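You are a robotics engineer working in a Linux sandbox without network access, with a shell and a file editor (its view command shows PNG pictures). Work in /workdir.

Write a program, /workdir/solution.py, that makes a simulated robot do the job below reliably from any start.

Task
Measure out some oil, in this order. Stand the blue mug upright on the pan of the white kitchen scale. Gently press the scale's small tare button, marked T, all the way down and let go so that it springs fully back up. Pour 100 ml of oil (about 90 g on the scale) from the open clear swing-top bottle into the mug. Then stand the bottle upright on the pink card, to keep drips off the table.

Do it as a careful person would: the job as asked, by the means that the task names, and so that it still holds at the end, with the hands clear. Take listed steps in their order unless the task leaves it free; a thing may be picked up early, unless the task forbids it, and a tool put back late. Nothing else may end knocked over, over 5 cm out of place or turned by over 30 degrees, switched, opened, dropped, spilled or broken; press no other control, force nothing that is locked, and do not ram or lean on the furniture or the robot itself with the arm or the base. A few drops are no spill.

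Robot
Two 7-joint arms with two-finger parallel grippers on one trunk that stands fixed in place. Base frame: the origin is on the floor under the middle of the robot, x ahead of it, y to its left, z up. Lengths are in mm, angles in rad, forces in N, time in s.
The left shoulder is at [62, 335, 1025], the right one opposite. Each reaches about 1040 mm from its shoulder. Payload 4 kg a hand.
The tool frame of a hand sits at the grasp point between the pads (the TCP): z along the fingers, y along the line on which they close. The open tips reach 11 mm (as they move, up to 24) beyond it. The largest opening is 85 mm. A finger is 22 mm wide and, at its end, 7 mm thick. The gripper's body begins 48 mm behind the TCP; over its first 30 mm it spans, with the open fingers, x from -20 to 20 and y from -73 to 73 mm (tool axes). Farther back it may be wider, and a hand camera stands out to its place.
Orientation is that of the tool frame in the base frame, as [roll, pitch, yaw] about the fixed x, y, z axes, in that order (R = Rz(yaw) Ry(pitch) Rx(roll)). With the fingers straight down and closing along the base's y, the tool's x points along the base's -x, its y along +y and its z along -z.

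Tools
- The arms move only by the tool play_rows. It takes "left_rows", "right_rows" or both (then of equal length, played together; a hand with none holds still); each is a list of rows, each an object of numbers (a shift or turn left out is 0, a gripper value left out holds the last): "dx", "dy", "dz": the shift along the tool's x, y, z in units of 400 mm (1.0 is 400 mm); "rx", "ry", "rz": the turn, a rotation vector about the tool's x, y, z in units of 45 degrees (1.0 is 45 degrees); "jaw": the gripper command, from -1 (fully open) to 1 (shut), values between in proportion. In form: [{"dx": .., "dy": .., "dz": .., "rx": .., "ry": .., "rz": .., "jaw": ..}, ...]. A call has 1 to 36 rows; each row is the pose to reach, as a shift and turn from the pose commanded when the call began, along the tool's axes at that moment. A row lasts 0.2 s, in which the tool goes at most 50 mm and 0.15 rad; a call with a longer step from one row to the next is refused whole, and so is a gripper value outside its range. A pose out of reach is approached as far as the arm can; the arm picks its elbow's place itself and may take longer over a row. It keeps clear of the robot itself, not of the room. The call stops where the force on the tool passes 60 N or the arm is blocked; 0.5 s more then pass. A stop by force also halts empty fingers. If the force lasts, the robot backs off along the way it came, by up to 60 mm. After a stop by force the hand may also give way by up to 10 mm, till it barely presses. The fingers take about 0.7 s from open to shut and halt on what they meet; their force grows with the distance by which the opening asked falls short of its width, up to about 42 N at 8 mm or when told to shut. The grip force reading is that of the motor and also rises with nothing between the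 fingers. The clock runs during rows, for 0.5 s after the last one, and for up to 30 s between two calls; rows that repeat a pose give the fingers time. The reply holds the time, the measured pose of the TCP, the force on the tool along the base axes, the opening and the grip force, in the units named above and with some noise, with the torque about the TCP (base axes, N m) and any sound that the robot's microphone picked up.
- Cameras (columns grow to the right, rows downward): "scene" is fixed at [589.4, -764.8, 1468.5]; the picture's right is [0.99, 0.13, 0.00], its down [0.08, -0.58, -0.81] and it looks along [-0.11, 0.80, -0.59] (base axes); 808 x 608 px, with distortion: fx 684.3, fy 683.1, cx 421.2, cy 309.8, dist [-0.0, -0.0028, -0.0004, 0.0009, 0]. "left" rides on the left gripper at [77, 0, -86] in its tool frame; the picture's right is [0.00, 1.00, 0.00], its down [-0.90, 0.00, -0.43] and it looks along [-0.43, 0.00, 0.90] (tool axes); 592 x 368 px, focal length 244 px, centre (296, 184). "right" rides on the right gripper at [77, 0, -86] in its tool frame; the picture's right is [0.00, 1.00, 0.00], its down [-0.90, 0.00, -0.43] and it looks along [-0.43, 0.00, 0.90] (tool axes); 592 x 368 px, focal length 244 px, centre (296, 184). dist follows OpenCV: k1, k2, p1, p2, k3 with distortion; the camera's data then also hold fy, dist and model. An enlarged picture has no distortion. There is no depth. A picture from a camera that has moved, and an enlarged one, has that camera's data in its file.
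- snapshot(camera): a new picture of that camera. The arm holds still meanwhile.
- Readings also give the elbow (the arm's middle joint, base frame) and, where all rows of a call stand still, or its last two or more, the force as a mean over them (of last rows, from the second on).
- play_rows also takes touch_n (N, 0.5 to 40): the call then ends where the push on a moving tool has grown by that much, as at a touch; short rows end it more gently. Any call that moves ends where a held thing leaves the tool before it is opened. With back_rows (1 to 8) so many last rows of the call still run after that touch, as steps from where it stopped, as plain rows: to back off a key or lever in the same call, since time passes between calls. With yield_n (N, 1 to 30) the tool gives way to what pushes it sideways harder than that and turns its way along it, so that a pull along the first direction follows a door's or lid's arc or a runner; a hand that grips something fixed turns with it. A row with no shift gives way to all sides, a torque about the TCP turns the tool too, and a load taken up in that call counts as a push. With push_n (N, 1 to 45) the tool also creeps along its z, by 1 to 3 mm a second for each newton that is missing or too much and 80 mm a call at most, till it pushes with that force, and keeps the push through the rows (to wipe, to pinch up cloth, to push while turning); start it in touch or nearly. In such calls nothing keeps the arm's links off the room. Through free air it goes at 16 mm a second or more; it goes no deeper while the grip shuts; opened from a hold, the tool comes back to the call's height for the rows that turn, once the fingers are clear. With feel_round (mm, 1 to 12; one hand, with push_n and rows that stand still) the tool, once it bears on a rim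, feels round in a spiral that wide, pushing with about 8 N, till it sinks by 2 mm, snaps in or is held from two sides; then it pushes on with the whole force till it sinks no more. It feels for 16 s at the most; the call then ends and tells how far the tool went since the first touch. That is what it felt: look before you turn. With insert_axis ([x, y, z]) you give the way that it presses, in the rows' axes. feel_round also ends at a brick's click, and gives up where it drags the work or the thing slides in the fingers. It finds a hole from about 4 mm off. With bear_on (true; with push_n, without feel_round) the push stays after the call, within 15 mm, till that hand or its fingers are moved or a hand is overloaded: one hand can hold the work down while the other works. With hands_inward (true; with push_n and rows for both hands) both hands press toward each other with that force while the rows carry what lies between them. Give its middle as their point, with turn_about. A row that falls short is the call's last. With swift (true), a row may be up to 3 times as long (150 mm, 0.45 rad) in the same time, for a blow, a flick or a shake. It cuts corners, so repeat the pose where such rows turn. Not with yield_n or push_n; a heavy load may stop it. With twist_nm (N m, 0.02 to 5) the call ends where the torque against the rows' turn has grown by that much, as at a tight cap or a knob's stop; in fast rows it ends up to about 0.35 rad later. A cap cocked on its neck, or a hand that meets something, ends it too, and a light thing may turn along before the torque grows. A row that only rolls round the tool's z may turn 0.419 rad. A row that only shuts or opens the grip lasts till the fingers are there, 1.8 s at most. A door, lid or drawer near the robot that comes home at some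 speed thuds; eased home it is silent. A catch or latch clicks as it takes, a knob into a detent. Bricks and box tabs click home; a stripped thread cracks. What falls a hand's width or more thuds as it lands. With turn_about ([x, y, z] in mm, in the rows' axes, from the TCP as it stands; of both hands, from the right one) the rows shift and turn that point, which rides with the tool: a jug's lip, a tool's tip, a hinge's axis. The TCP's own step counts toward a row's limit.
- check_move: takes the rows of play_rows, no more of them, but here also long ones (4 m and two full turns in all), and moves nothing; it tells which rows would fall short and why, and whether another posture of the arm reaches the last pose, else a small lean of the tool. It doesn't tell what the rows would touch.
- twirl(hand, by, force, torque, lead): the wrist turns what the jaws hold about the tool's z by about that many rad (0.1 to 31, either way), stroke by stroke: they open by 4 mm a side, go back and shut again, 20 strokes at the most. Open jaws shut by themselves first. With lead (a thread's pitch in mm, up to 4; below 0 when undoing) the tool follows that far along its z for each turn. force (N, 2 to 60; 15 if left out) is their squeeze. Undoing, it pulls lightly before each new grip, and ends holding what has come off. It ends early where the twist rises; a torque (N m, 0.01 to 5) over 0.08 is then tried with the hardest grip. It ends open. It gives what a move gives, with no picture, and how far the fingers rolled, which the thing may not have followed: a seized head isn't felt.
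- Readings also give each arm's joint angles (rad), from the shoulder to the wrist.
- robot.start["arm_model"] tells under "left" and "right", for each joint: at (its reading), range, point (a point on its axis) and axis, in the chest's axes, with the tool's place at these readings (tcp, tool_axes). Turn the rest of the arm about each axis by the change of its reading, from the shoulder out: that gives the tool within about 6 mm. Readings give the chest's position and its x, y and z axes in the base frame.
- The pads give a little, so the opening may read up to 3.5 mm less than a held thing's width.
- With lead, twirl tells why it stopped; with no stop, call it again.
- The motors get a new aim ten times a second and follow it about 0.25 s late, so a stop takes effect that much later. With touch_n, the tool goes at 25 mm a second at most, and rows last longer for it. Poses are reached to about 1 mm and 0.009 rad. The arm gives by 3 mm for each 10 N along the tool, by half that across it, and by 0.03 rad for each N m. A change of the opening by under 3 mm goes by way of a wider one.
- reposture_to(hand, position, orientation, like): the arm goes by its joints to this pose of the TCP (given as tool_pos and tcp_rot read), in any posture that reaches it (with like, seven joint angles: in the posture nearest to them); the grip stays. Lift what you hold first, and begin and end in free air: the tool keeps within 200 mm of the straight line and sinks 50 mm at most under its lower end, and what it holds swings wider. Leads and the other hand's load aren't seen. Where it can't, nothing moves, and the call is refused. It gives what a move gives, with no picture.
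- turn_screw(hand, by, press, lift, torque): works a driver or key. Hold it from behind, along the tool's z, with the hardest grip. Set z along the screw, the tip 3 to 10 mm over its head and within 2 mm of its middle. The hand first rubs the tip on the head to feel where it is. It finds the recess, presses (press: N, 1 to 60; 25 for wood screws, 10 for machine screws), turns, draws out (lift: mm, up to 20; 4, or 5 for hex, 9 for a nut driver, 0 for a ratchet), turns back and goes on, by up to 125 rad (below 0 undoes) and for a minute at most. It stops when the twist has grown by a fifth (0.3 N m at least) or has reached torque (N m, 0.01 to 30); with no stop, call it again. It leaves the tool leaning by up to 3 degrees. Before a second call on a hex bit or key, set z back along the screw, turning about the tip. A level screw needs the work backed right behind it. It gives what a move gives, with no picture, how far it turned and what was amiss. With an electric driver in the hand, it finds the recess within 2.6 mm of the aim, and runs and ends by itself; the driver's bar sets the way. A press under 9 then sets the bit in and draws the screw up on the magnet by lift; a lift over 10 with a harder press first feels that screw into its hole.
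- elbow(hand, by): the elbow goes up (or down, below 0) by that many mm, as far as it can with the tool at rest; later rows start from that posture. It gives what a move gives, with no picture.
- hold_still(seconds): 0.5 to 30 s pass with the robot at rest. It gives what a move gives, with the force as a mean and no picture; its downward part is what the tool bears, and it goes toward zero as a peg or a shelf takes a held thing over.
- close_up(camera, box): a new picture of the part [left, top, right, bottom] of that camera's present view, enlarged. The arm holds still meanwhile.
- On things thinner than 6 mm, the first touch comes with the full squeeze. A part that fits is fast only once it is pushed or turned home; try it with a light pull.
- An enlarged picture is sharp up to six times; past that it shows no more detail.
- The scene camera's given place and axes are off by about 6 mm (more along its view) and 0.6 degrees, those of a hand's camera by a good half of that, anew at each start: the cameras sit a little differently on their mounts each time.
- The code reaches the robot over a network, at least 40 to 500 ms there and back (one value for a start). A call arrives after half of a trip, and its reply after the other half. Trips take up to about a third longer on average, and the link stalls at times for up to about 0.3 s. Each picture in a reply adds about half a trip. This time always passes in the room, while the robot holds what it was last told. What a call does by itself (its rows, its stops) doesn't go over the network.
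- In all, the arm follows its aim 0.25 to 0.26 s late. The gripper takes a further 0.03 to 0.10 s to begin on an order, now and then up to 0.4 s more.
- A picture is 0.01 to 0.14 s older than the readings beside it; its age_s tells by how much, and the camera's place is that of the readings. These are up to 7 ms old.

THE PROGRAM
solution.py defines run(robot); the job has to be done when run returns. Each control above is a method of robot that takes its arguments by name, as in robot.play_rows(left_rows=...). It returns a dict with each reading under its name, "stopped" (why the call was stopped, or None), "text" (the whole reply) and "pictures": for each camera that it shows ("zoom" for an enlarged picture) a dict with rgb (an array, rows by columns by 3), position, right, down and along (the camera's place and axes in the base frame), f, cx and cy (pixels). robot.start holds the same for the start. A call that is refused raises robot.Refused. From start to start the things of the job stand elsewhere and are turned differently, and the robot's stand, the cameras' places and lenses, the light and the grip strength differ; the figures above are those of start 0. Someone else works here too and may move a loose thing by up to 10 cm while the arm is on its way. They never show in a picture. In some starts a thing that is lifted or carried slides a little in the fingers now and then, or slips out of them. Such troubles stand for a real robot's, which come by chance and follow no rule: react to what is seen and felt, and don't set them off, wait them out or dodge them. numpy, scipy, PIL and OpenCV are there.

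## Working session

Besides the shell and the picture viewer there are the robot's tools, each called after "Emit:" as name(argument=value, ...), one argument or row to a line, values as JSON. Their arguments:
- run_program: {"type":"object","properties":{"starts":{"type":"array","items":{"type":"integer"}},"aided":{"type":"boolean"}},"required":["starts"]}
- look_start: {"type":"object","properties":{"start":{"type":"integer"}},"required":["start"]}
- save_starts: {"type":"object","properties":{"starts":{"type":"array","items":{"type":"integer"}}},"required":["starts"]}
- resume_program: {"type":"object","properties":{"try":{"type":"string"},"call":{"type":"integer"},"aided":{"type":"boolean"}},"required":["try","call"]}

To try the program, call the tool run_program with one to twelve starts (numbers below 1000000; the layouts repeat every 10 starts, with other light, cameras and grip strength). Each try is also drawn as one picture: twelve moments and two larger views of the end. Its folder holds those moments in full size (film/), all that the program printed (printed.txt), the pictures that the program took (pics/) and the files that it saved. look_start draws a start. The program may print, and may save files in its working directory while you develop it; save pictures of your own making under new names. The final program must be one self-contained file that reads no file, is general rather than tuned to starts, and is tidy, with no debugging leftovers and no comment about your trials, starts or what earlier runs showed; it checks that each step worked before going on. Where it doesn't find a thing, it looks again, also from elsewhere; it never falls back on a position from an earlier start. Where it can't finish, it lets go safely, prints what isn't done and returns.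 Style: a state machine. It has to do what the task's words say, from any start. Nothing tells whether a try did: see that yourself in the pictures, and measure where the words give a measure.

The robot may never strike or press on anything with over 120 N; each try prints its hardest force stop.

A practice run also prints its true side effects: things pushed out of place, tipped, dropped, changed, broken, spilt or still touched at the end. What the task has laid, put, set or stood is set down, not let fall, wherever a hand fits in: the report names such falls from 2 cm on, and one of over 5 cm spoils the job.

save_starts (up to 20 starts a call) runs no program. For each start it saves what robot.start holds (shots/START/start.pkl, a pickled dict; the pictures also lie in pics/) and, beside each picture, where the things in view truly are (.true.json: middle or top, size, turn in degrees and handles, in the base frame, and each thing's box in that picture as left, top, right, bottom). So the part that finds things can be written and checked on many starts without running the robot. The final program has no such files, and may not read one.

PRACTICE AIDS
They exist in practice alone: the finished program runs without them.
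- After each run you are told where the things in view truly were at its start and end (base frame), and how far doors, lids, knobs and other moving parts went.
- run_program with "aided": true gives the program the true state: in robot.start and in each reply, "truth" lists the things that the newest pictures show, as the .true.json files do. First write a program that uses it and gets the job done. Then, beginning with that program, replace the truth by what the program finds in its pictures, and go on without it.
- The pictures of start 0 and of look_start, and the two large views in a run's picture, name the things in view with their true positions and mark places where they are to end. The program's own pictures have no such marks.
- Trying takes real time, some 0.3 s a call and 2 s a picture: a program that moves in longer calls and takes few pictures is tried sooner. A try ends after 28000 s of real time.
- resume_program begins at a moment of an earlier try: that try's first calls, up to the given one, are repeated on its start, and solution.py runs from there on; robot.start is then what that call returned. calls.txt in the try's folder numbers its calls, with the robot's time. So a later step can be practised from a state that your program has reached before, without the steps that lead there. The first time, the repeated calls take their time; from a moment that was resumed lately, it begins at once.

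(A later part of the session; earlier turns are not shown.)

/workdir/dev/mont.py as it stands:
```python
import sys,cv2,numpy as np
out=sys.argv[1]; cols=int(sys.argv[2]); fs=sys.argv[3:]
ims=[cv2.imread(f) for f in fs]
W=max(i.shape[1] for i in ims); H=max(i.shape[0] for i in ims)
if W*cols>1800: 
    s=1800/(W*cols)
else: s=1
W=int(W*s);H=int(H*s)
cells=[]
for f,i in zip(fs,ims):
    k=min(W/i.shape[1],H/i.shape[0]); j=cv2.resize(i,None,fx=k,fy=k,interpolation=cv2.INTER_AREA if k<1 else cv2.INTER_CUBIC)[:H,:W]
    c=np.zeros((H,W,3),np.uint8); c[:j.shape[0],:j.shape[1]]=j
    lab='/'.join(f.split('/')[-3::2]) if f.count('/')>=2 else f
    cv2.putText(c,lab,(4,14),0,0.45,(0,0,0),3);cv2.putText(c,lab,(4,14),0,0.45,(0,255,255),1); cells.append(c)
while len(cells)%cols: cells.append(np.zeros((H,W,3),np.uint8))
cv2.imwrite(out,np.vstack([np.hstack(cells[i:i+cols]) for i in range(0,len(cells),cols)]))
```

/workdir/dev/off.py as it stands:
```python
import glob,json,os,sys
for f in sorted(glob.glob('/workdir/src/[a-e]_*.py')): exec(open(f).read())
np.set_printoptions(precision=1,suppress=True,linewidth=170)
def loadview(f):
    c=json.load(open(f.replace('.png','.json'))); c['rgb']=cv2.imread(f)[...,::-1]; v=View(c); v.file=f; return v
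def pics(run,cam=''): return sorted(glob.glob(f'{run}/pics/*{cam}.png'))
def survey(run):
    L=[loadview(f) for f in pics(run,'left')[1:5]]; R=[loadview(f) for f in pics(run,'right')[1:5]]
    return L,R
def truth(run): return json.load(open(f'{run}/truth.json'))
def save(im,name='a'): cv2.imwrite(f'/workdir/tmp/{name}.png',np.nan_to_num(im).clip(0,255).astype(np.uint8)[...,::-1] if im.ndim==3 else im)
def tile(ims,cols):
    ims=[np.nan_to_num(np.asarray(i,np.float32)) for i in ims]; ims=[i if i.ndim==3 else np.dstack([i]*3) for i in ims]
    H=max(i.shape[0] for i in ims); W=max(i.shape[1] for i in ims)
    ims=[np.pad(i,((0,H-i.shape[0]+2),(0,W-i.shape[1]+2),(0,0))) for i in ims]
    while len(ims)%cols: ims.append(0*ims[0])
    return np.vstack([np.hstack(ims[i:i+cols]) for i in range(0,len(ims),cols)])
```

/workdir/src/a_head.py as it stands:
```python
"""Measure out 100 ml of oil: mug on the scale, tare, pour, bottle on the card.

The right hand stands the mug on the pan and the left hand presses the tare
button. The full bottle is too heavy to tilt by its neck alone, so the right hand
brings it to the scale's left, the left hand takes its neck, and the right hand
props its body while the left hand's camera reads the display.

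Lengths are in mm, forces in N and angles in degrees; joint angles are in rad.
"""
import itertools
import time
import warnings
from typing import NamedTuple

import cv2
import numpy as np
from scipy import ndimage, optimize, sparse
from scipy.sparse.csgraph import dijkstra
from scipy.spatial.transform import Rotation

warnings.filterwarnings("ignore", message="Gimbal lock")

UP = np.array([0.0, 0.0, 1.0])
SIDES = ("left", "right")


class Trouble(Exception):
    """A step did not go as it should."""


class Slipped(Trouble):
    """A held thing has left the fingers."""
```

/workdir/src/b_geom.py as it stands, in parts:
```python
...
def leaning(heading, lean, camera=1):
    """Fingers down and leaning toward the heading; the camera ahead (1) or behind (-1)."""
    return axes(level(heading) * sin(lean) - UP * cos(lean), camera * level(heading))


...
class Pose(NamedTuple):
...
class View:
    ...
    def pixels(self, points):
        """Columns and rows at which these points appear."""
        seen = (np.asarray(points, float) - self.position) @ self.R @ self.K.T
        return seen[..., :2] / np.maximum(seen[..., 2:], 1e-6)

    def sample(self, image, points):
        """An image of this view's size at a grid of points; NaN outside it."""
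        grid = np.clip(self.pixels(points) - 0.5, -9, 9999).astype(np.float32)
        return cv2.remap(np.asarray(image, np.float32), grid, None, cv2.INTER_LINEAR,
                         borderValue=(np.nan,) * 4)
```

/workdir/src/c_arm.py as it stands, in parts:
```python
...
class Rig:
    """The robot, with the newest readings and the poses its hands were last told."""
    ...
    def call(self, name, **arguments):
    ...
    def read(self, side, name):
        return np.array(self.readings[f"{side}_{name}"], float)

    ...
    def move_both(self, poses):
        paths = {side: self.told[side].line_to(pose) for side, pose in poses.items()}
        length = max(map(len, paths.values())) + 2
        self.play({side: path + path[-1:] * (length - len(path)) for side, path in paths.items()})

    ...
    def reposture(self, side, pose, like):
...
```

View /workdir/tmp/a.png

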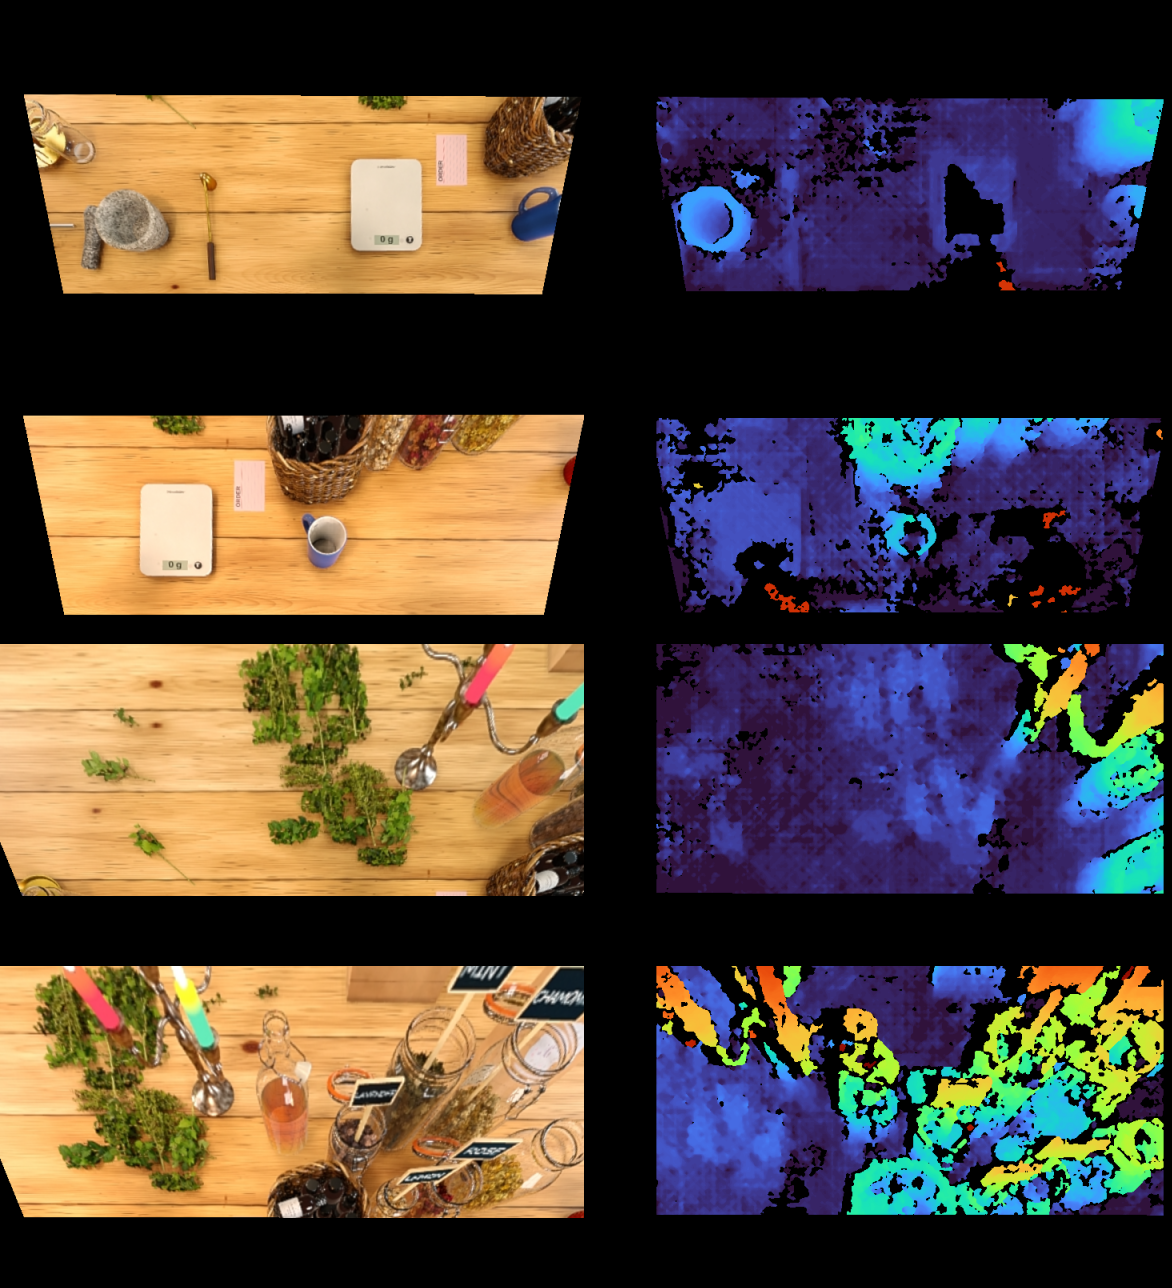

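```bash
cd /workdir; P=runs/008_start10/pics; python dev/mont.py tmp/a.png 3 $P/007_right.png $P/011_right.png $P/030_left.png $P/035_right.png $P/037_right.png $P/055_left.png; python - <<'E'
exec(open('/workdir/dev/off.py').read())
out=[]
for s in range(20,30):
    run=f'runs/012_start{s}'; L,R=survey(run); B=np.array(truth(run)['swing-top bottle']['centre'])
    u,v=R[2].pixels(B).astype(int); im=np.pad(R[2].rgb,((90,90),(90,90),(0,0)))[v+90-75:v+90+60,u+90-55:u+90+55]
    out.append(cv2.resize(im,None,fx=3,fy=3,interpolation=cv2.INTER_CUBIC))
save(tile(out,5),'b')
E
```

```text
(no output)
```

View /workdir/tmp/a.png

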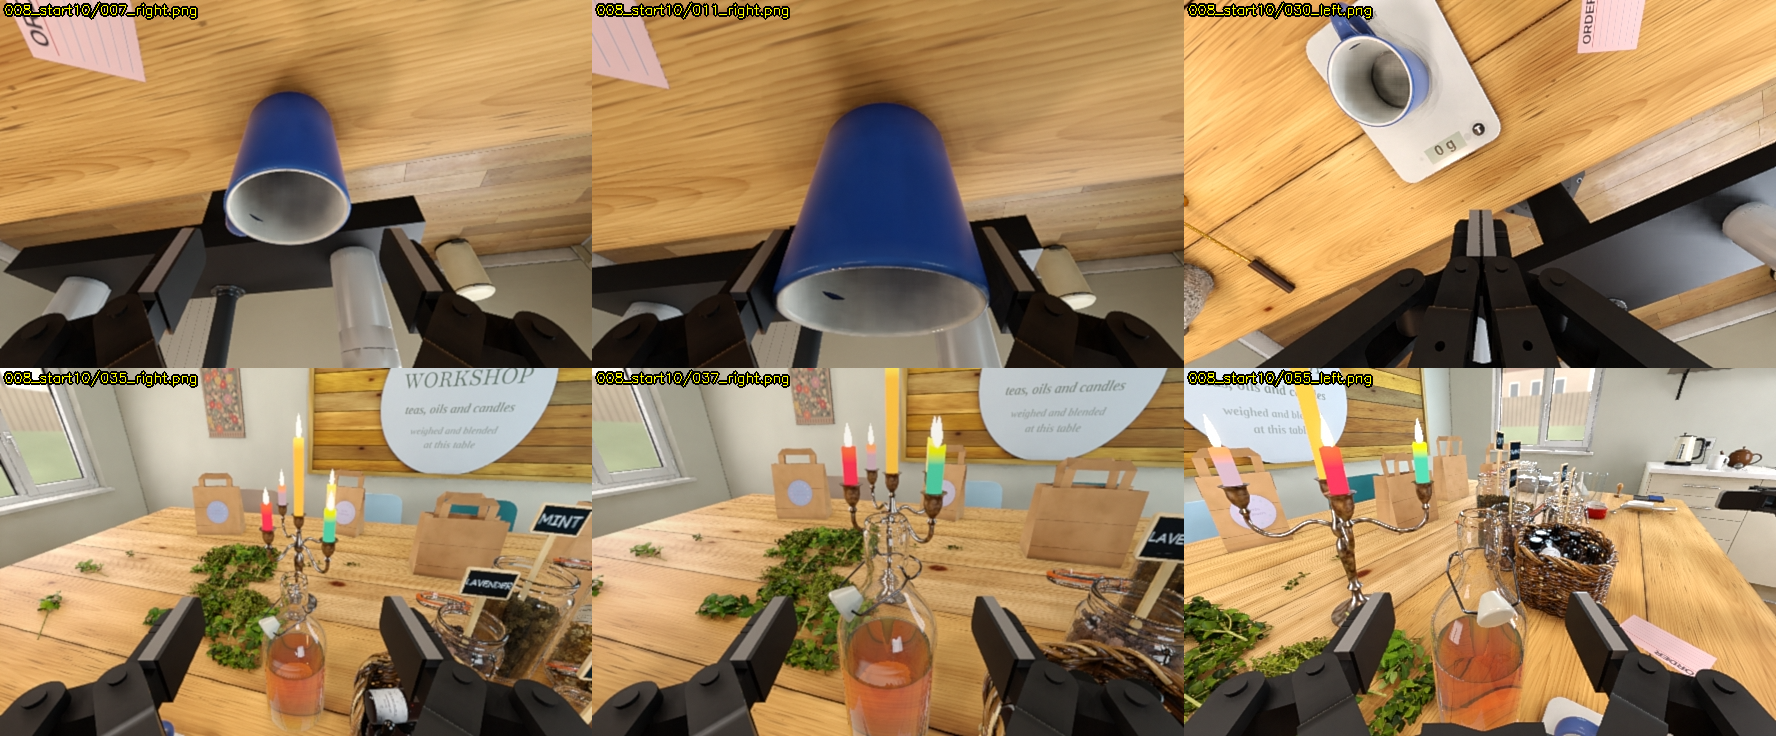

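View /workdir/tmp/b.png

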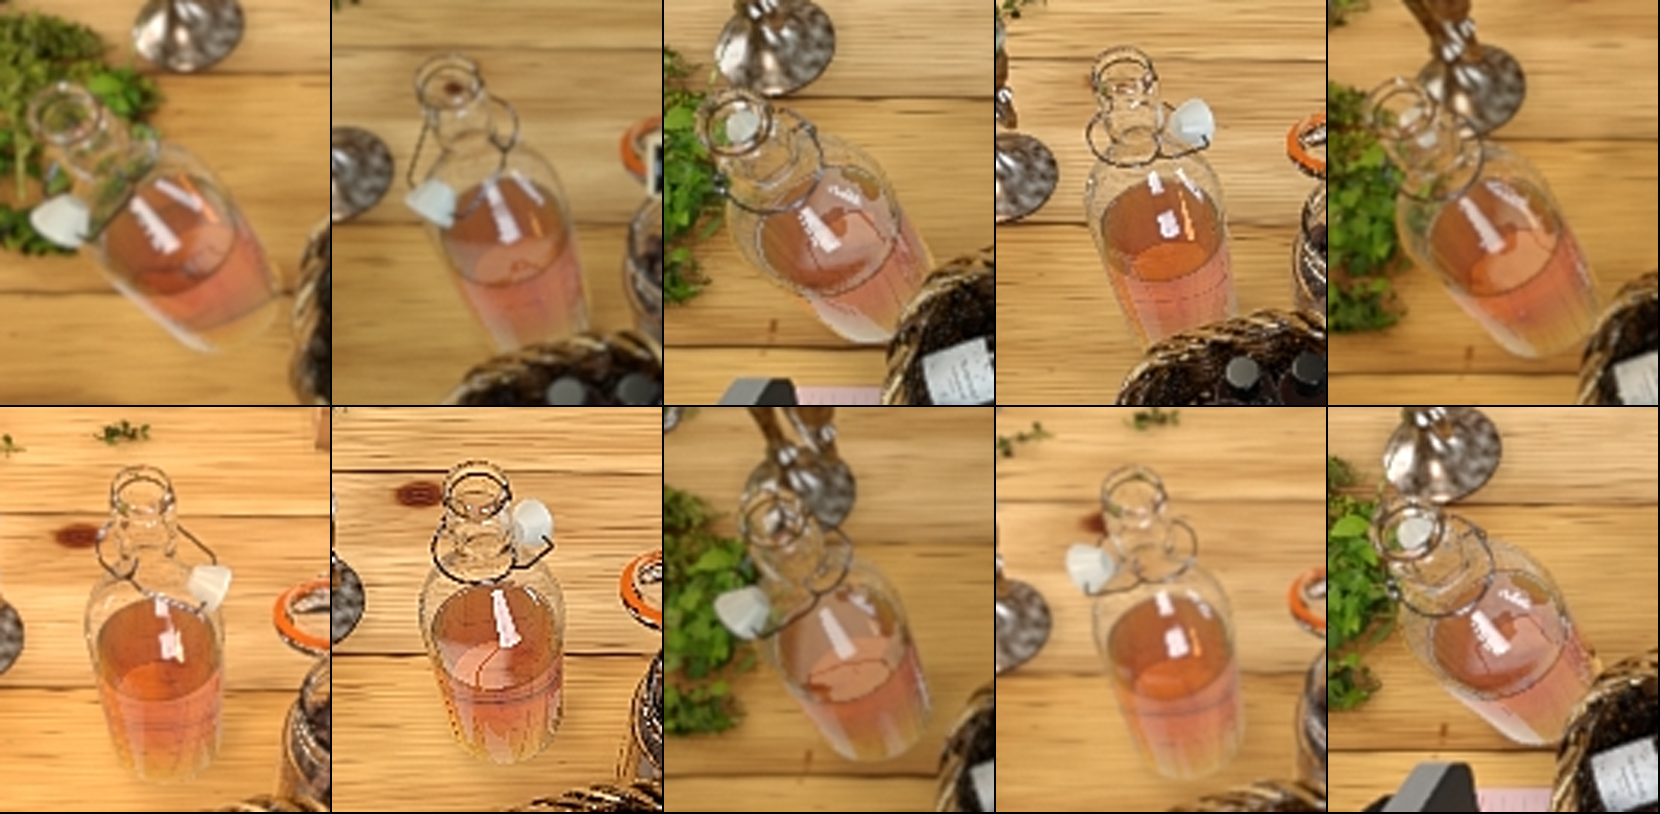

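```bash
cd /workdir; cat > dev/s1.py <<'E'
import json
def run(robot):
    rig=Rig(robot); T={}
    def look(c):
        r=rig.call('snapshot',camera=c)
        for t in r.get('truth',[]): T[t['name']]=t
    try: rig.move_both({s:Pose(np.array([380,y,1230.]),rig.told[s].R) for s,y in (('left',300),('right',-300))})
    except Trouble as e: print(e)
    R=leaning(0,33)
    P=lambda x,y:Pose(np.array([x,y,1230],float),R)
    rig.reposture('right',P(720,-210),[0,0.4,0,1.0,0,1.1,0])
    rig.reposture('left',P(720,210),[0.2,0.4,0,1.0,0,1.1,0])
    for x in range(720,239,-80):
        rig.move_both({'left':P(x,210),'right':P(x,-210)})
        for s in SIDES: look(s)
    json.dump(T,open('truth.json','w'))
E
cat src/a_head.py src/b_geom.py src/c_arm.py dev/s1.py > solution.py
```

```text
(no output)
```

Emit:
run_program(
  starts=[30,31,33,34,35,36,37,39],
  aided=true,
)

```text
start 30: the program ran to its end; ended at 38 s after 24 calls; force stops 0; side effects: none; picture: runs/013_start30/film.png
truly, at the start (base frame, mm): mug middle [422.0, -268.0, 847.0], turned 123.0 degrees; kitchen scale pan top [618.0, 100.0, 818.0], turned -90.0 degrees; kitchen scale tare button middle [514.0, 45.0, 819.0], slid to -0.0 (shut 0.0, open 2.0); swing-top bottle middle [809.0, -47.0, 930.0], turned 7.0 degrees; order card middle [572.0, -176.0, 800.0], turned -26.0 degrees; bottle cap middle [707.0, -245.0, 913.0], turned 3.0 degrees; kitchen scale middle [600.0, 100.0, 809.0], turned -90.0 degrees; dropper cap middle [705.0, -203.0, 875.0], turned -117.0 degrees
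truly, at the end (base frame, mm): mug middle [422.0, -268.0, 847.0], turned 123.0 degrees; kitchen scale pan top [618.0, 100.0, 818.0], turned -90.0 degrees; kitchen scale tare button middle [514.0, 45.0, 819.0], slid to -0.0 (shut 0.0, open 2.0); swing-top bottle middle [809.0, -47.0, 930.0], turned 7.0 degrees; order card middle [572.0, -176.0, 800.0], turned -26.0 degrees
truly, parts that move: kitchen scale tare button slides from 0 (shut) to 2 (open) mm: -0 at the start, -0 to -0 on the way, -0 at the end; wire lever turns from 34 (shut) to 0 (open) degrees: 0.1 at the start, 0.1 to 0.1 on the way, 0.1 at the end; bottle stopper turns from 0 (shut) to 115 (open) degrees: 115 at the start, 115 to 115 on the way, 115 at the end

start 31: the program ran to its end; ended at 45 s after 24 calls; force stops 0; side effects: none; picture: runs/013_start31/film.png
truly, at the start (base frame, mm): mug middle [459.0, -182.0, 847.0], turned 114.0 degrees; kitchen scale pan top [568.0, 150.0, 818.0], turned -90.0 degrees; kitchen scale tare button middle [464.0, 95.0, 819.0], slid to -0.0 (shut 0.0, open 2.0); swing-top bottle middle [893.0, -123.0, 930.0], turned 15.0 degrees; order card middle [601.0, -9.0, 800.0], turned 15.0 degrees; kitchen scale middle [550.0, 150.0, 809.0], turned -90.0 degrees; bottle cap middle [657.0, -195.0, 913.0], turned 3.0 degrees; dropper cap middle [655.0, -153.0, 875.0], turned -117.0 degrees
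truly, at the end (base frame, mm): mug middle [459.0, -182.0, 847.0], turned 114.0 degrees; kitchen scale pan top [568.0, 150.0, 818.0], turned -90.0 degrees; kitchen scale tare button middle [464.0, 95.0, 819.0], slid to -0.0 (shut 0.0, open 2.0); swing-top bottle middle [893.0, -123.0, 930.0], turned 15.0 degrees; order card middle [601.0, -9.0, 800.0], turned 15.0 degrees
truly, parts that move: kitchen scale tare button slides from 0 (shut) to 2 (open) mm: -0 at the start, -0 to -0 on the way, -0 at the end; wire lever turns from 34 (shut) to 0 (open) degrees: 0.1 at the start, 0.1 to 0.1 on the way, 0.1 at the end; bottle stopper turns from 0 (shut) to 115 (open) degrees: 115 at the start, 115 to 115 on the way, 115 at the end

start 33: the program ran to its end; ended at 33 s after 24 calls; force stops 0; side effects: none; picture: runs/013_start33/film.png
truly, at the start (base frame, mm): mug middle [474.0, -185.0, 847.0], turned 115.0 degrees; kitchen scale pan top [618.0, 100.0, 818.0], turned -90.0 degrees; kitchen scale tare button middle [514.0, 45.0, 819.0], slid to -0.0 (shut 0.0, open 2.0); swing-top bottle middle [934.0, -161.0, 930.0], turned -177.0 degrees; order card middle [720.0, -70.0, 800.0], turned 0.0 degrees; bottle cap middle [707.0, -245.0, 913.0], turned 3.0 degrees; dropper cap middle [705.0, -203.0, 875.0], turned -117.0 degrees; kitchen scale middle [600.0, 100.0, 809.0], turned -90.0 degrees; dropper cap middle [733.0, -177.0, 875.0], turned -134.0 degrees; oil bottle middle [707.0, -245.0, 863.0], turned 3.0 degrees; bottle cap middle [753.0, -301.0, 913.0], turned 162.0 degrees; dropper cap middle [745.0, -220.0, 875.0], turned 73.0 degrees; bottle cap middle [747.0, -259.0, 894.0], turned 108.0 degrees; dropper bottle middle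 [705.0, -203.0, 853.0], turned -117.0 degrees
truly, at the end (base frame, mm): mug middle [474.0, -185.0, 847.0], turned 115.0 degrees; kitchen scale pan top [618.0, 100.0, 818.0], turned -90.0 degrees; kitchen scale tare button middle [514.0, 45.0, 819.0], slid to -0.0 (shut 0.0, open 2.0); swing-top bottle middle [934.0, -161.0, 930.0], turned -177.0 degrees; order card middle [720.0, -70.0, 800.0], turned 0.0 degrees
truly, parts that move: kitchen scale tare button slides from 0 (shut) to 2 (open) mm: -0 at the start, -0 to -0 on the way, -0 at the end; wire lever turns from 34 (shut) to 0 (open) degrees: 0.1 at the start, 0.1 to 0.1 on the way, 0.1 at the end; bottle stopper turns from 0 (shut) to 115 (open) degrees: 115 at the start, 115 to 115 on the way, 115 at the end

start 34: the program ran to its end; ended at 36 s after 24 calls; force stops 0; side effects: none; picture: runs/013_start34/film.png
truly, at the start (base frame, mm): mug middle [379.0, -83.0, 847.0], turned 45.0 degrees; kitchen scale pan top [568.0, 100.0, 818.0], turned -90.0 degrees; kitchen scale tare button middle [464.0, 45.0, 819.0], slid to -0.0 (shut 0.0, open 2.0); swing-top bottle middle [824.0, -70.0, 930.0], turned -97.0 degrees; order card middle [670.0, -70.0, 800.0], turned 0.0 degrees; bottle cap middle [657.0, -245.0, 913.0], turned 3.0 degrees; dropper cap middle [655.0, -203.0, 875.0], turned -117.0 degrees; kitchen scale middle [550.0, 100.0, 809.0], turned -90.0 degrees; dropper cap middle [683.0, -178.0, 875.0], turned -134.0 degrees; dropper cap middle [695.0, -220.0, 875.0], turned 73.0 degrees; bottle cap middle [697.0, -259.0, 894.0], turned 108.0 degrees; oil bottle middle [657.0, -245.0, 863.0], turned 3.0 degrees; bottle cap middle [703.0, -301.0, 913.0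], turned 162.0 degrees; dropper bottle middle [655.0, -203.0, 853.0], turned -117.0 degrees; oil bottle middle [732.0, -203.0, 904.0], turned -161.0 degrees; dropper bottle middle [683.0, -178.0, 853.0], turned -134.0 degrees
truly, at the end (base frame, mm): mug middle [379.0, -83.0, 847.0], turned 45.0 degrees; kitchen scale pan top [568.0, 100.0, 818.0], turned -90.0 degrees; kitchen scale tare button middle [464.0, 45.0, 819.0], slid to -0.0 (shut 0.0, open 2.0); swing-top bottle middle [824.0, -70.0, 930.0], turned -97.0 degrees; order card middle [670.0, -70.0, 800.0], turned 0.0 degrees
truly, parts that move: kitchen scale tare button slides from 0 (shut) to 2 (open) mm: -0 at the start, -0 to -0 on the way, -0 at the end; wire lever turns from 34 (shut) to 0 (open) degrees: 0.1 at the start, 0.1 to 0.1 on the way, 0.1 at the end; bottle stopper turns from 0 (shut) to 115 (open) degrees: 115 at the start, 115 to 115 on the way, 115 at the end

start 35: the program ran to its end; ended at 38 s after 24 calls; force stops 0; side effects: none; picture: runs/013_start35/film.png
truly, at the start (base frame, mm): mug middle [516.0, -292.0, 847.0], turned 40.0 degrees; kitchen scale pan top [568.0, 50.0, 818.0], turned -90.0 degrees; kitchen scale tare button middle [464.0, -5.0, 819.0], slid to -0.0 (shut 0.0, open 2.0); swing-top bottle middle [934.0, -217.0, 930.0], turned 129.0 degrees; order card middle [670.0, -120.0, 800.0], turned 0.0 degrees; bottle cap middle [657.0, -295.0, 913.0], turned 3.0 degrees; bottle cap middle [703.0, -351.0, 913.0], turned 162.0 degrees; lemon sign middle [744.0, -440.0, 928.0], turned -84.0 degrees; dropper cap middle [655.0, -253.0, 875.0], turned -117.0 degrees; bottle cap middle [697.0, -309.0, 894.0], turned 108.0 degrees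; rose jar clasp middle [703.0, -538.0, 910.0], turned to 9.0 degrees (shut 184.0, open 9.0); oil bottle middle [657.0, -295.0, 863.0], turned 3.0 degrees; dropper cap middle [695.0, -270.0, 875.0], turned 73.0 degrees; dropper cap middle [683.0, -228.0, 875.0], turned -134.0 degrees; dropper cap middle [745.0, -352.0, 875.0], turned 160.0 degrees; oil bottle middle [703.0, -351.0, 863.0], turned 162.0 degrees
truly, at the end (base frame, mm): mug middle [516.0, -292.0, 847.0], turned 40.0 degrees; kitchen scale pan top [568.0, 50.0, 818.0], turned -90.0 degrees; kitchen scale tare button middle [464.0, -5.0, 819.0], slid to -0.0 (shut 0.0, open 2.0); swing-top bottle middle [934.0, -217.0, 930.0], turned 129.0 degrees; order card middle [670.0, -120.0, 800.0], turned 0.0 degrees
truly, parts that move: kitchen scale tare button slides from 0 (shut) to 2 (open) mm: -0 at the start, -0 to -0 on the way, -0 at the end; rose jar clasp turns from 184 (shut) to 9 (open) degrees: 9 at the start, 9 to 9 on the way, 9 at the end; wire lever turns from 34 (shut) to 0 (open) degrees: 0.1 at the start, 0.1 to 0.1 on the way, 0.1 at the end; bottle stopper turns from 0 (shut) to 115 (open) degrees: 115 at the start, 115 to 115 on the way, 115 at the end

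start 36: the program ran to its end; ended at 37 s after 24 calls; force stops 0; side effects: none; picture: runs/013_start36/film.png
truly, at the start (base frame, mm): mug middle [362.0, -213.0, 847.0], turned -66.0 degrees; kitchen scale pan top [518.0, 50.0, 818.0], turned -90.0 degrees; kitchen scale tare button middle [414.0, -5.0, 819.0], slid to -0.0 (shut 0.0, open 2.0); swing-top bottle middle [876.0, -213.0, 930.0], turned -167.0 degrees; order card middle [476.0, -152.0, 800.0], turned -93.0 degrees; bottle cap middle [607.0, -295.0, 913.0], turned 3.0 degrees; dropper cap middle [605.0, -253.0, 875.0], turned -117.0 degrees; bottle cap middle [653.0, -351.0, 913.0], turned 162.0 degrees; lemon sign middle [694.0, -440.0, 928.0], turned -84.0 degrees; bottle cap middle [647.0, -309.0, 894.0], turned 108.0 degrees; dropper cap middle [645.0, -270.0, 875.0], turned 73.0 degrees; dropper cap middle [633.0, -228.0, 875.0], turned -134.0 degrees; oil bottle middle [607.0, -295.0, 863.0], turned 3.0 degrees; dropper bottle middle [605.0, -253.0, 853.0], turned -117.0 degrees; dropper cap middle [695.0, -352.0, 875.0], turned 160.0 degrees; oil bottle middle [682.0, -253.0, 904.0], turned -161.0 degrees
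truly, at the end (base frame, mm): mug middle [362.0, -213.0, 847.0], turned -66.0 degrees; kitchen scale pan top [518.0, 50.0, 818.0], turned -90.0 degrees; kitchen scale tare button middle [414.0, -5.0, 819.0], slid to -0.0 (shut 0.0, open 2.0); swing-top bottle middle [876.0, -213.0, 930.0], turned -167.0 degrees; order card middle [476.0, -152.0, 800.0], turned -93.0 degrees
truly, parts that move: kitchen scale tare button slides from 0 (shut) to 2 (open) mm: -0 at the start, -0 to -0 on the way, -0 at the end; wire lever turns from 34 (shut) to 0 (open) degrees: 0.1 at the start, 0.1 to 0.1 on the way, 0.1 at the end; bottle stopper turns from 0 (shut) to 115 (open) degrees: 115 at the start, 115 to 115 on the way, 115 at the end

start 37: the program ran to its end; ended at 34 s after 24 calls; force stops 0; side effects: none; picture: runs/013_start37/film.png
truly, at the start (base frame, mm): mug middle [466.0, -382.0, 847.0], turned -14.0 degrees; kitchen scale pan top [568.0, 50.0, 818.0], turned -90.0 degrees; kitchen scale tare button middle [464.0, -5.0, 819.0], slid to -0.0 (shut 0.0, open 2.0); swing-top bottle middle [822.0, -116.0, 930.0], turned -10.0 degrees; order card middle [514.0, -213.0, 800.0], turned 51.0 degrees; kitchen scale middle [550.0, 50.0, 809.0], turned -90.0 degrees; bottle stopper middle [804.0, -83.0, 996.0], turned to 115.0 degrees (shut 0.0, open 115.0); wire lever middle [832.0, -135.0, 1017.0], turned to 0.1 degrees (shut 34.0, open 0.0); bottle cap middle [657.0, -295.0, 913.0], turned 3.0 degrees; dropper cap middle [683.0, -227.0, 875.0], turned -134.0 degrees; dropper cap middle [655.0, -253.0, 875.0], turned -117.0 degrees; bottle cap middle [703.0, -351.0, 913.0], turned 162.0 degrees; bottle cap middle [697.0, -309.0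, 894.0], turned 108.0 degrees; lemon sign middle [744.0, -440.0, 928.0], turned -84.0 degrees; oregano sprig middle [817.0, 53.0, 810.0], turned 90.0 degrees; oil bottle middle [657.0, -295.0, 863.0], turned 3.0 degrees
truly, at the end (base frame, mm): mug middle [466.0, -382.0, 847.0], turned -14.0 degrees; kitchen scale pan top [568.0, 50.0, 818.0], turned -90.0 degrees; kitchen scale tare button middle [464.0, -5.0, 819.0], slid to -0.0 (shut 0.0, open 2.0); swing-top bottle middle [822.0, -116.0, 930.0], turned -10.0 degrees; order card middle [514.0, -213.0, 800.0], turned 51.0 degrees
truly, parts that move: kitchen scale tare button slides from 0 (shut) to 2 (open) mm: -0 at the start, -0 to -0 on the way, -0 at the end; bottle stopper turns from 0 (shut) to 115 (open) degrees: 115 at the start, 115 to 115 on the way, 115 at the end; wire lever turns from 34 (shut) to 0 (open) degrees: 0.1 at the start, 0.1 to 0.1 on the way, 0.1 at the end

start 39: the program ran to its end; ended at 35 s after 24 calls; force stops 0; side effects: none; picture: runs/013_start39/film.png
truly, at the start (base frame, mm): mug middle [356.0, -158.0, 847.0], turned 73.0 degrees; kitchen scale pan top [518.0, 100.0, 818.0], turned -90.0 degrees; kitchen scale tare button middle [414.0, 45.0, 819.0], slid to -0.0 (shut 0.0, open 2.0); swing-top bottle middle [765.0, -92.0, 930.0], turned -90.0 degrees; order card middle [620.0, -70.0, 800.0], turned 0.0 degrees; bottle cap middle [607.0, -245.0, 913.0], turned 3.0 degrees; dropper cap middle [605.0, -203.0, 875.0], turned -117.0 degrees; kitchen scale middle [500.0, 100.0, 809.0], turned -90.0 degrees; dropper cap middle [633.0, -178.0, 875.0], turned -134.0 degrees; dropper cap middle [645.0, -220.0, 875.0], turned 73.0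 degrees; bottle cap middle [653.0, -301.0, 913.0], turned 162.0 degrees; bottle cap middle [647.0, -259.0, 894.0], turned 108.0 degrees; oil bottle middle [607.0, -245.0, 863.0], turned 3.0 degrees; dropper bottle middle [605.0, -203.0, 853.0], turned -117.0 degrees; oil bottle middle [682.0, -203.0, 904.0], turned -161.0 degrees; bottle cap middle [669.0, -180.0, 878.0], turned -42.0 degrees
truly, at the end (base frame, mm): mug middle [356.0, -158.0, 847.0], turned 73.0 degrees; kitchen scale pan top [518.0, 100.0, 818.0], turned -90.0 degrees; kitchen scale tare button middle [414.0, 45.0, 819.0], slid to -0.0 (shut 0.0, open 2.0); swing-top bottle middle [765.0, -92.0, 930.0], turned -90.0 degrees; order card middle [620.0, -70.0, 800.0], turned 0.0 degrees
truly, parts that move: kitchen scale tare button slides from 0 (shut) to 2 (open) mm: -0 at the start, -0 to -0 on the way, -0 at the end; wire lever turns from 34 (shut) to 0 (open) degrees: 0 at the start, 0 to 0 on the way, 0 at the end; bottle stopper turns from 0 (shut) to 115 (open) degrees: 115 at the start, 115 to 115 on the way, 115 at the end
```

```bash
cd /workdir; sed -i 's/\[1:5\]/[1:8]/g' dev/off.py; cat > dev/t1.py <<'E'
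exec(open('/workdir/dev/off.py').read())
TABLE=800
def plane(centre,half,step,z):
    xs=centre[0]+np.arange(-half[0],half[0]+1e-6,step); ys=centre[1]+np.arange(-half[1],half[1]+1e-6,step)
    return np.stack([*np.meshgrid(xs,ys),np.full((len(ys),len(xs)),z)],-1)
def stereo(a,b,step=2.0):
    G=plane(a.position+[200,0,0],(400,560),step,TABLE)   # columns along x; a is the nearer camera
    ims=[]
    for v in (a,b):
        im=v.rgb.astype(np.float32); im[212:]=np.nan
        im=v.sample(im,G); ims.append(im)
    both=np.isfinite(ims[0]+ims[1])[...,0]
    ims[1]*=np.median(ims[0][both]/(ims[1][both]+1),0)
    m=cv2.StereoSGBM_create(minDisparity=-8,numDisparities=96,blockSize=3,P1=300,P2=1500,disp12MaxDiff=1,uniquenessRatio=10,speckleWindowSize=30,speckleRange=1)
    d=m.compute(*[np.nan_to_num(i).clip(0,255).astype(np.uint8) for i in ims])/16
    cols=np.clip((np.arange(d.shape[1])-d).round().astype(int),0,d.shape[1]-1)
    ok,okb=[ndimage.binary_erosion(np.isfinite(i[...,0]),iterations=4) for i in ims]
    ok&=(d>0)&np.take_along_axis(okb,cols,1)
    sh=d*step/(d*step+np.linalg.norm(a.position-b.position))
    P=G+(a.position-G)*sh[...,None]
    return P[ok]
def hmap(P,cell=5):
    i=((1200-P[:,0])/cell).astype(int); j=((700-P[:,1])/cell).astype(int); H=np.zeros((200,280))
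    k=(i>=0)&(i<200)&(j>=0)&(j<280)
    np.maximum.at(H,(i[k],j[k]),P[k,2]); return H
def col(H): 
    c=cv2.applyColorMap(np.nan_to_num((H-790)/400*255).clip(0,255).astype(np.uint8),cv2.COLORMAP_TURBO)[...,::-1].copy(); c[~(H>0)]=0; return c
if __name__=='__main__':
    out=[]
    for s in (30,33,35,36):
        run=f'runs/013_start{s}'; L,R=survey(run); t=time.time()
        Hs=np.array([hmap(stereo(b,a)) for V in (L,R) for a,b in zip(V,V[1:])]); print(time.time()-t)
        Hs.sort(0); out+=[col(Hs[-1]),col(Hs[-2]),col(Hs[-3])]
    save(cv2.resize(tile(out,3),None,fx=2,fy=2,interpolation=0))
E
python dev/t1.py
```

```text
3.668431520462036
3.2808749675750732
2.7058939933776855
2.480264663696289
```

View /workdir/tmp/a.png

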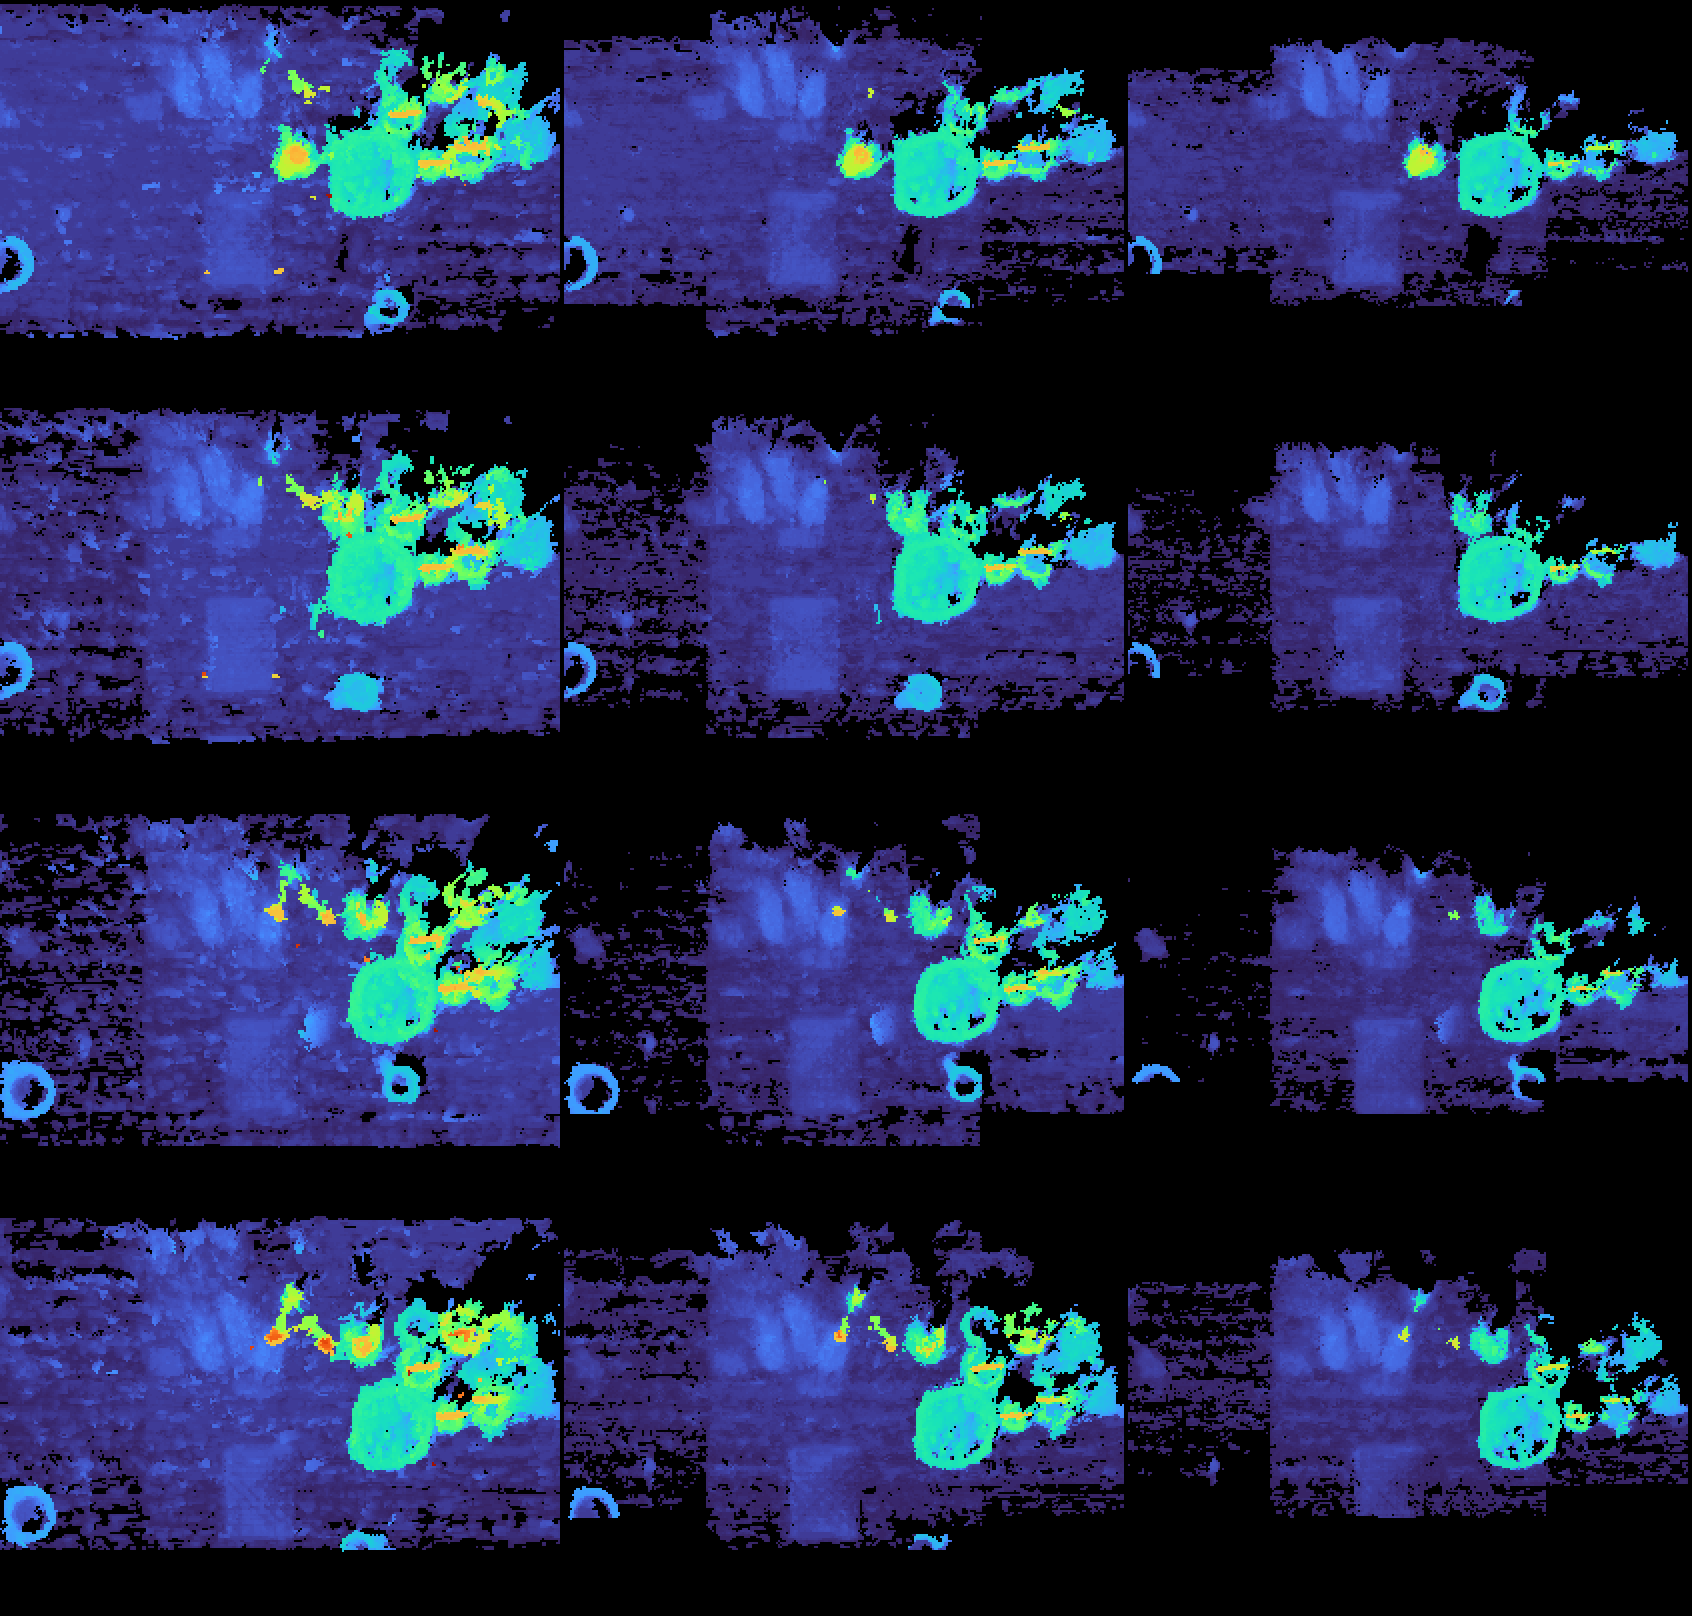

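```bash
cd /workdir; cat > dev/t2.py <<'E'
exec(open('/workdir/dev/t1.py').read().split('if __name__')[0])
def med(V,P,half):
    out=[]
    for v in V:
        im=v.rgb.astype(np.float32); im[212:]=np.nan
        s=v.sample(im,plane(P,(half,half),2,P[2])).reshape(-1,3)
        if np.isfinite(s).all(): out.append(np.median(s,0))
    return np.median(out,0) if out else np.full(3,np.nan)
for run in sorted(glob.glob('runs/013*')+glob.glob('runs/012*'))[::2]:
    T=truth(run); L,R=survey(run)
    if '012' in run: L,R=L[:4],R[:4]
    for V in (L,R):
        w=np.median(np.vstack([v.rgb[:212:4,::4].reshape(-1,3) for v in V]),0)
        f=lambda c:f"{c.round().astype(int)} {(np.log(c[0]/c[1])-np.log(w[0]/w[1])):.2f} {(np.log(c[2]/c[1])-np.log(w[2]/w[1])):.2f}"
        B=np.array(T['swing-top bottle']['centre']);B[2]=900
        print(run[-2:],'wood',w.astype(int),'| scale',f(med(V,T['kitchen scale pan']['top'],40)),'| card',f(med(V,T['order card']['centre'],25)),'| oil',f(med(V,B,25)))
E
python dev/t2.py 2>&1 | grep -v Warn
```

```text
20 wood [191 146  80] | scale [200 194 177] -0.24 0.51 | card [204 172 165] -0.10 0.56 | oil [126  66  37] 0.37 0.02
20 wood [204 157  89] | scale [210 201 184] -0.22 0.48 | card [213 178 170] -0.08 0.53 | oil [163  94  60] 0.29 0.12
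22 wood [207 169 108] | scale [212 215 212] -0.22 0.43 | card [212 186 191] -0.07 0.47 | oil [153  87  53] 0.36 -0.04
22 wood [199 159  98] | scale [210 207 192] -0.21 0.41 | card [215 185 179] -0.07 0.46 | oil [165 110  81] 0.17 0.17
24 wood [213 159  85] | scale [223 206 179] -0.21 0.48 | card [226 182 165] -0.08 0.53 | oil [152  78  37] 0.37 -0.11
24 wood [210 161  88] | scale [240 220 187] -0.18 0.44 | card [246 201 180] -0.07 0.49 | oil [177 107  60] 0.24 0.03
26 wood [215 166  99] | scale [215 205 196] -0.21 0.47 | card [225 188 191] -0.08 0.53 | oil [152  73  37] 0.47 -0.17
26 wood [218 166  98] | scale [236 219 203] -0.20 0.45 | card [253 209 204] -0.08 0.50 | oil [198 124  88] 0.20 0.18
28 wood [212 165  97] | scale [222 217 204] -0.23 0.47 | card [237 202 199] -0.09 0.51 | oil [163  82  41] 0.44 -0.16
28 wood [220 170 104] | scale [244 233 219] -0.21 0.43 | card [254 216 213] -0.10 0.48 | oil [192 101  50] 0.38 -0.21
30 wood [219 172  99] | scale [221 215 204] -0.21 0.50 | card [230 197 198] -0.09 0.56 | oil [148  75  42] 0.44 -0.02
30 wood [202 150  84] | scale [217 199 180] -0.21 0.48 | card [223 180 172] -0.08 0.53 | oil [166  87  62] 0.34 0.23
33 wood [205 152  86] | scale [215 202 189] -0.24 0.50 | card [219 178 174] -0.09 0.55 | oil [147  68  36] 0.46 -0.08
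33 wood [198 151  87] | scale [215 205 192] -0.22 0.48 | card [222 183 180] -0.08 0.53 | oil [190 131 107] 0.10 0.35
35 wood [213 161  94] | scale [216 206 193] -0.23 0.47 | card [233 193 188] -0.09 0.52 | oil [175  90  49] 0.39 -0.08
35 wood [202 154  90] | scale [221 207 188] -0.21 0.44 | card [224 183 174] -0.07 0.49 | oil [157  80  46] 0.41 -0.01
37 wood [203 157  92] | scale [205 200 188] -0.23 0.47 | card [237 204 203] -0.10 0.53 | oil [148  81  44] 0.35 -0.07
37 wood [211 168 101] | scale [217 213 201] -0.21 0.45 | card [252 220 219] -0.09 0.51 | oil [187 107  59] 0.33 -0.09
```

```bash
cd /workdir; cat > dev/t3.py <<'E'
exec(open('/workdir/dev/t1.py').read().split('if __name__')[0])
out=[]
CAM=np.array([77,0,-86.])
for run in sorted(glob.glob('runs/013*'))[:6]:
    L,R=survey(run)
    for V in (L,R):
        v=V[0]; Rt=leaning(0,33); 
        im=np.median([x.rgb for x in V[:4]],0)
        Rc=np.array([[0,1,0],[-0.9,0,-0.43],[-0.43,0,0.9]]).T
        Rc=Rt.T@v.R; cam=Rt.T@(v.position-[720,210*np.sign(v.position[1]),1230])
        tips=np.array([[11,-42.5,11],[11,42.5,11]])
        uv=v.pixels(np.array([720,210*np.sign(v.position[1]),1230])+tips@Rt.T)
        print(run[-2:],v.K[0,0],v.K[:2,2],cam,Rc[:,2].round(3)*100,uv.ravel())
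        c=cv2.resize(im[200:280,160:432].astype(np.float32),None,fx=3,fy=3,interpolation=cv2.INTER_CUBIC)
        for u,w in uv: cv2.drawMarker(c,(int((u-160)*3),int((w-200)*3)),(0,255,0),0,9)
        out.append(c)
save(tile(out[:8],2))
E
python dev/t3.py
```

```text
30 243.6 [296. 184.] [ 77.3   2.  -85.8] [-42.9  -0.1  90.3] [202.8 223.1 381.6 222. ]
30 243.6 [296. 184.] [ 76.3  -0.4 -87.2] [-42.9   0.3  90.3] [207.3 218.7 384.6 219.4]
31 243.6 [296. 184.] [ 78.4   1.6 -85.1] [-43.4  -0.5  90.1] [204.7 223.8 383.4 224. ]
31 243.6 [296. 184.] [ 76.8  -0.5 -87.2] [-43.1   0.   90.3] [208.5 219.6 385.4 219.5]
33 243.6 [296. 184.] [ 78.1  -0.1 -85.7] [-42.8   0.   90.4] [207.2 224.6 385.5 223.8]
33 243.6 [296. 184.] [ 76.9  -0.1 -87. ] [-43.2   0.1  90.2] [207.1 219.2 384.2 219.9]
34 243.6 [296. 184.] [ 77.5   1.6 -85.9] [-42.9   0.   90.3] [203.5 223.2 382.  222.4]
34 243.6 [296. 184.] [ 77.6  -0.8 -87.1] [-43.4   0.2  90.1] [208.9 220.1 385.4 220.4]
35 243.6 [296. 184.] [ 77.   -1.5 -86.4] [-43.2   0.1  90.2] [210.  220.7 388.  220. ]
35 243.6 [296. 184.] [ 78.2   0.5 -86.7] [-43.    0.3  90.3] [205.8 223.2 382.7 222.9]
36 243.6 [296. 184.] [ 77.6   1.9 -85.5] [-42.6   0.   90.5] [202.5 224.2 381.4 224.3]
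36 243.6 [296. 184.] [ 76.5  -1.1 -87.5] [-42.7   0.2  90.4] [209.1 219.5 386.1 220. ]
```

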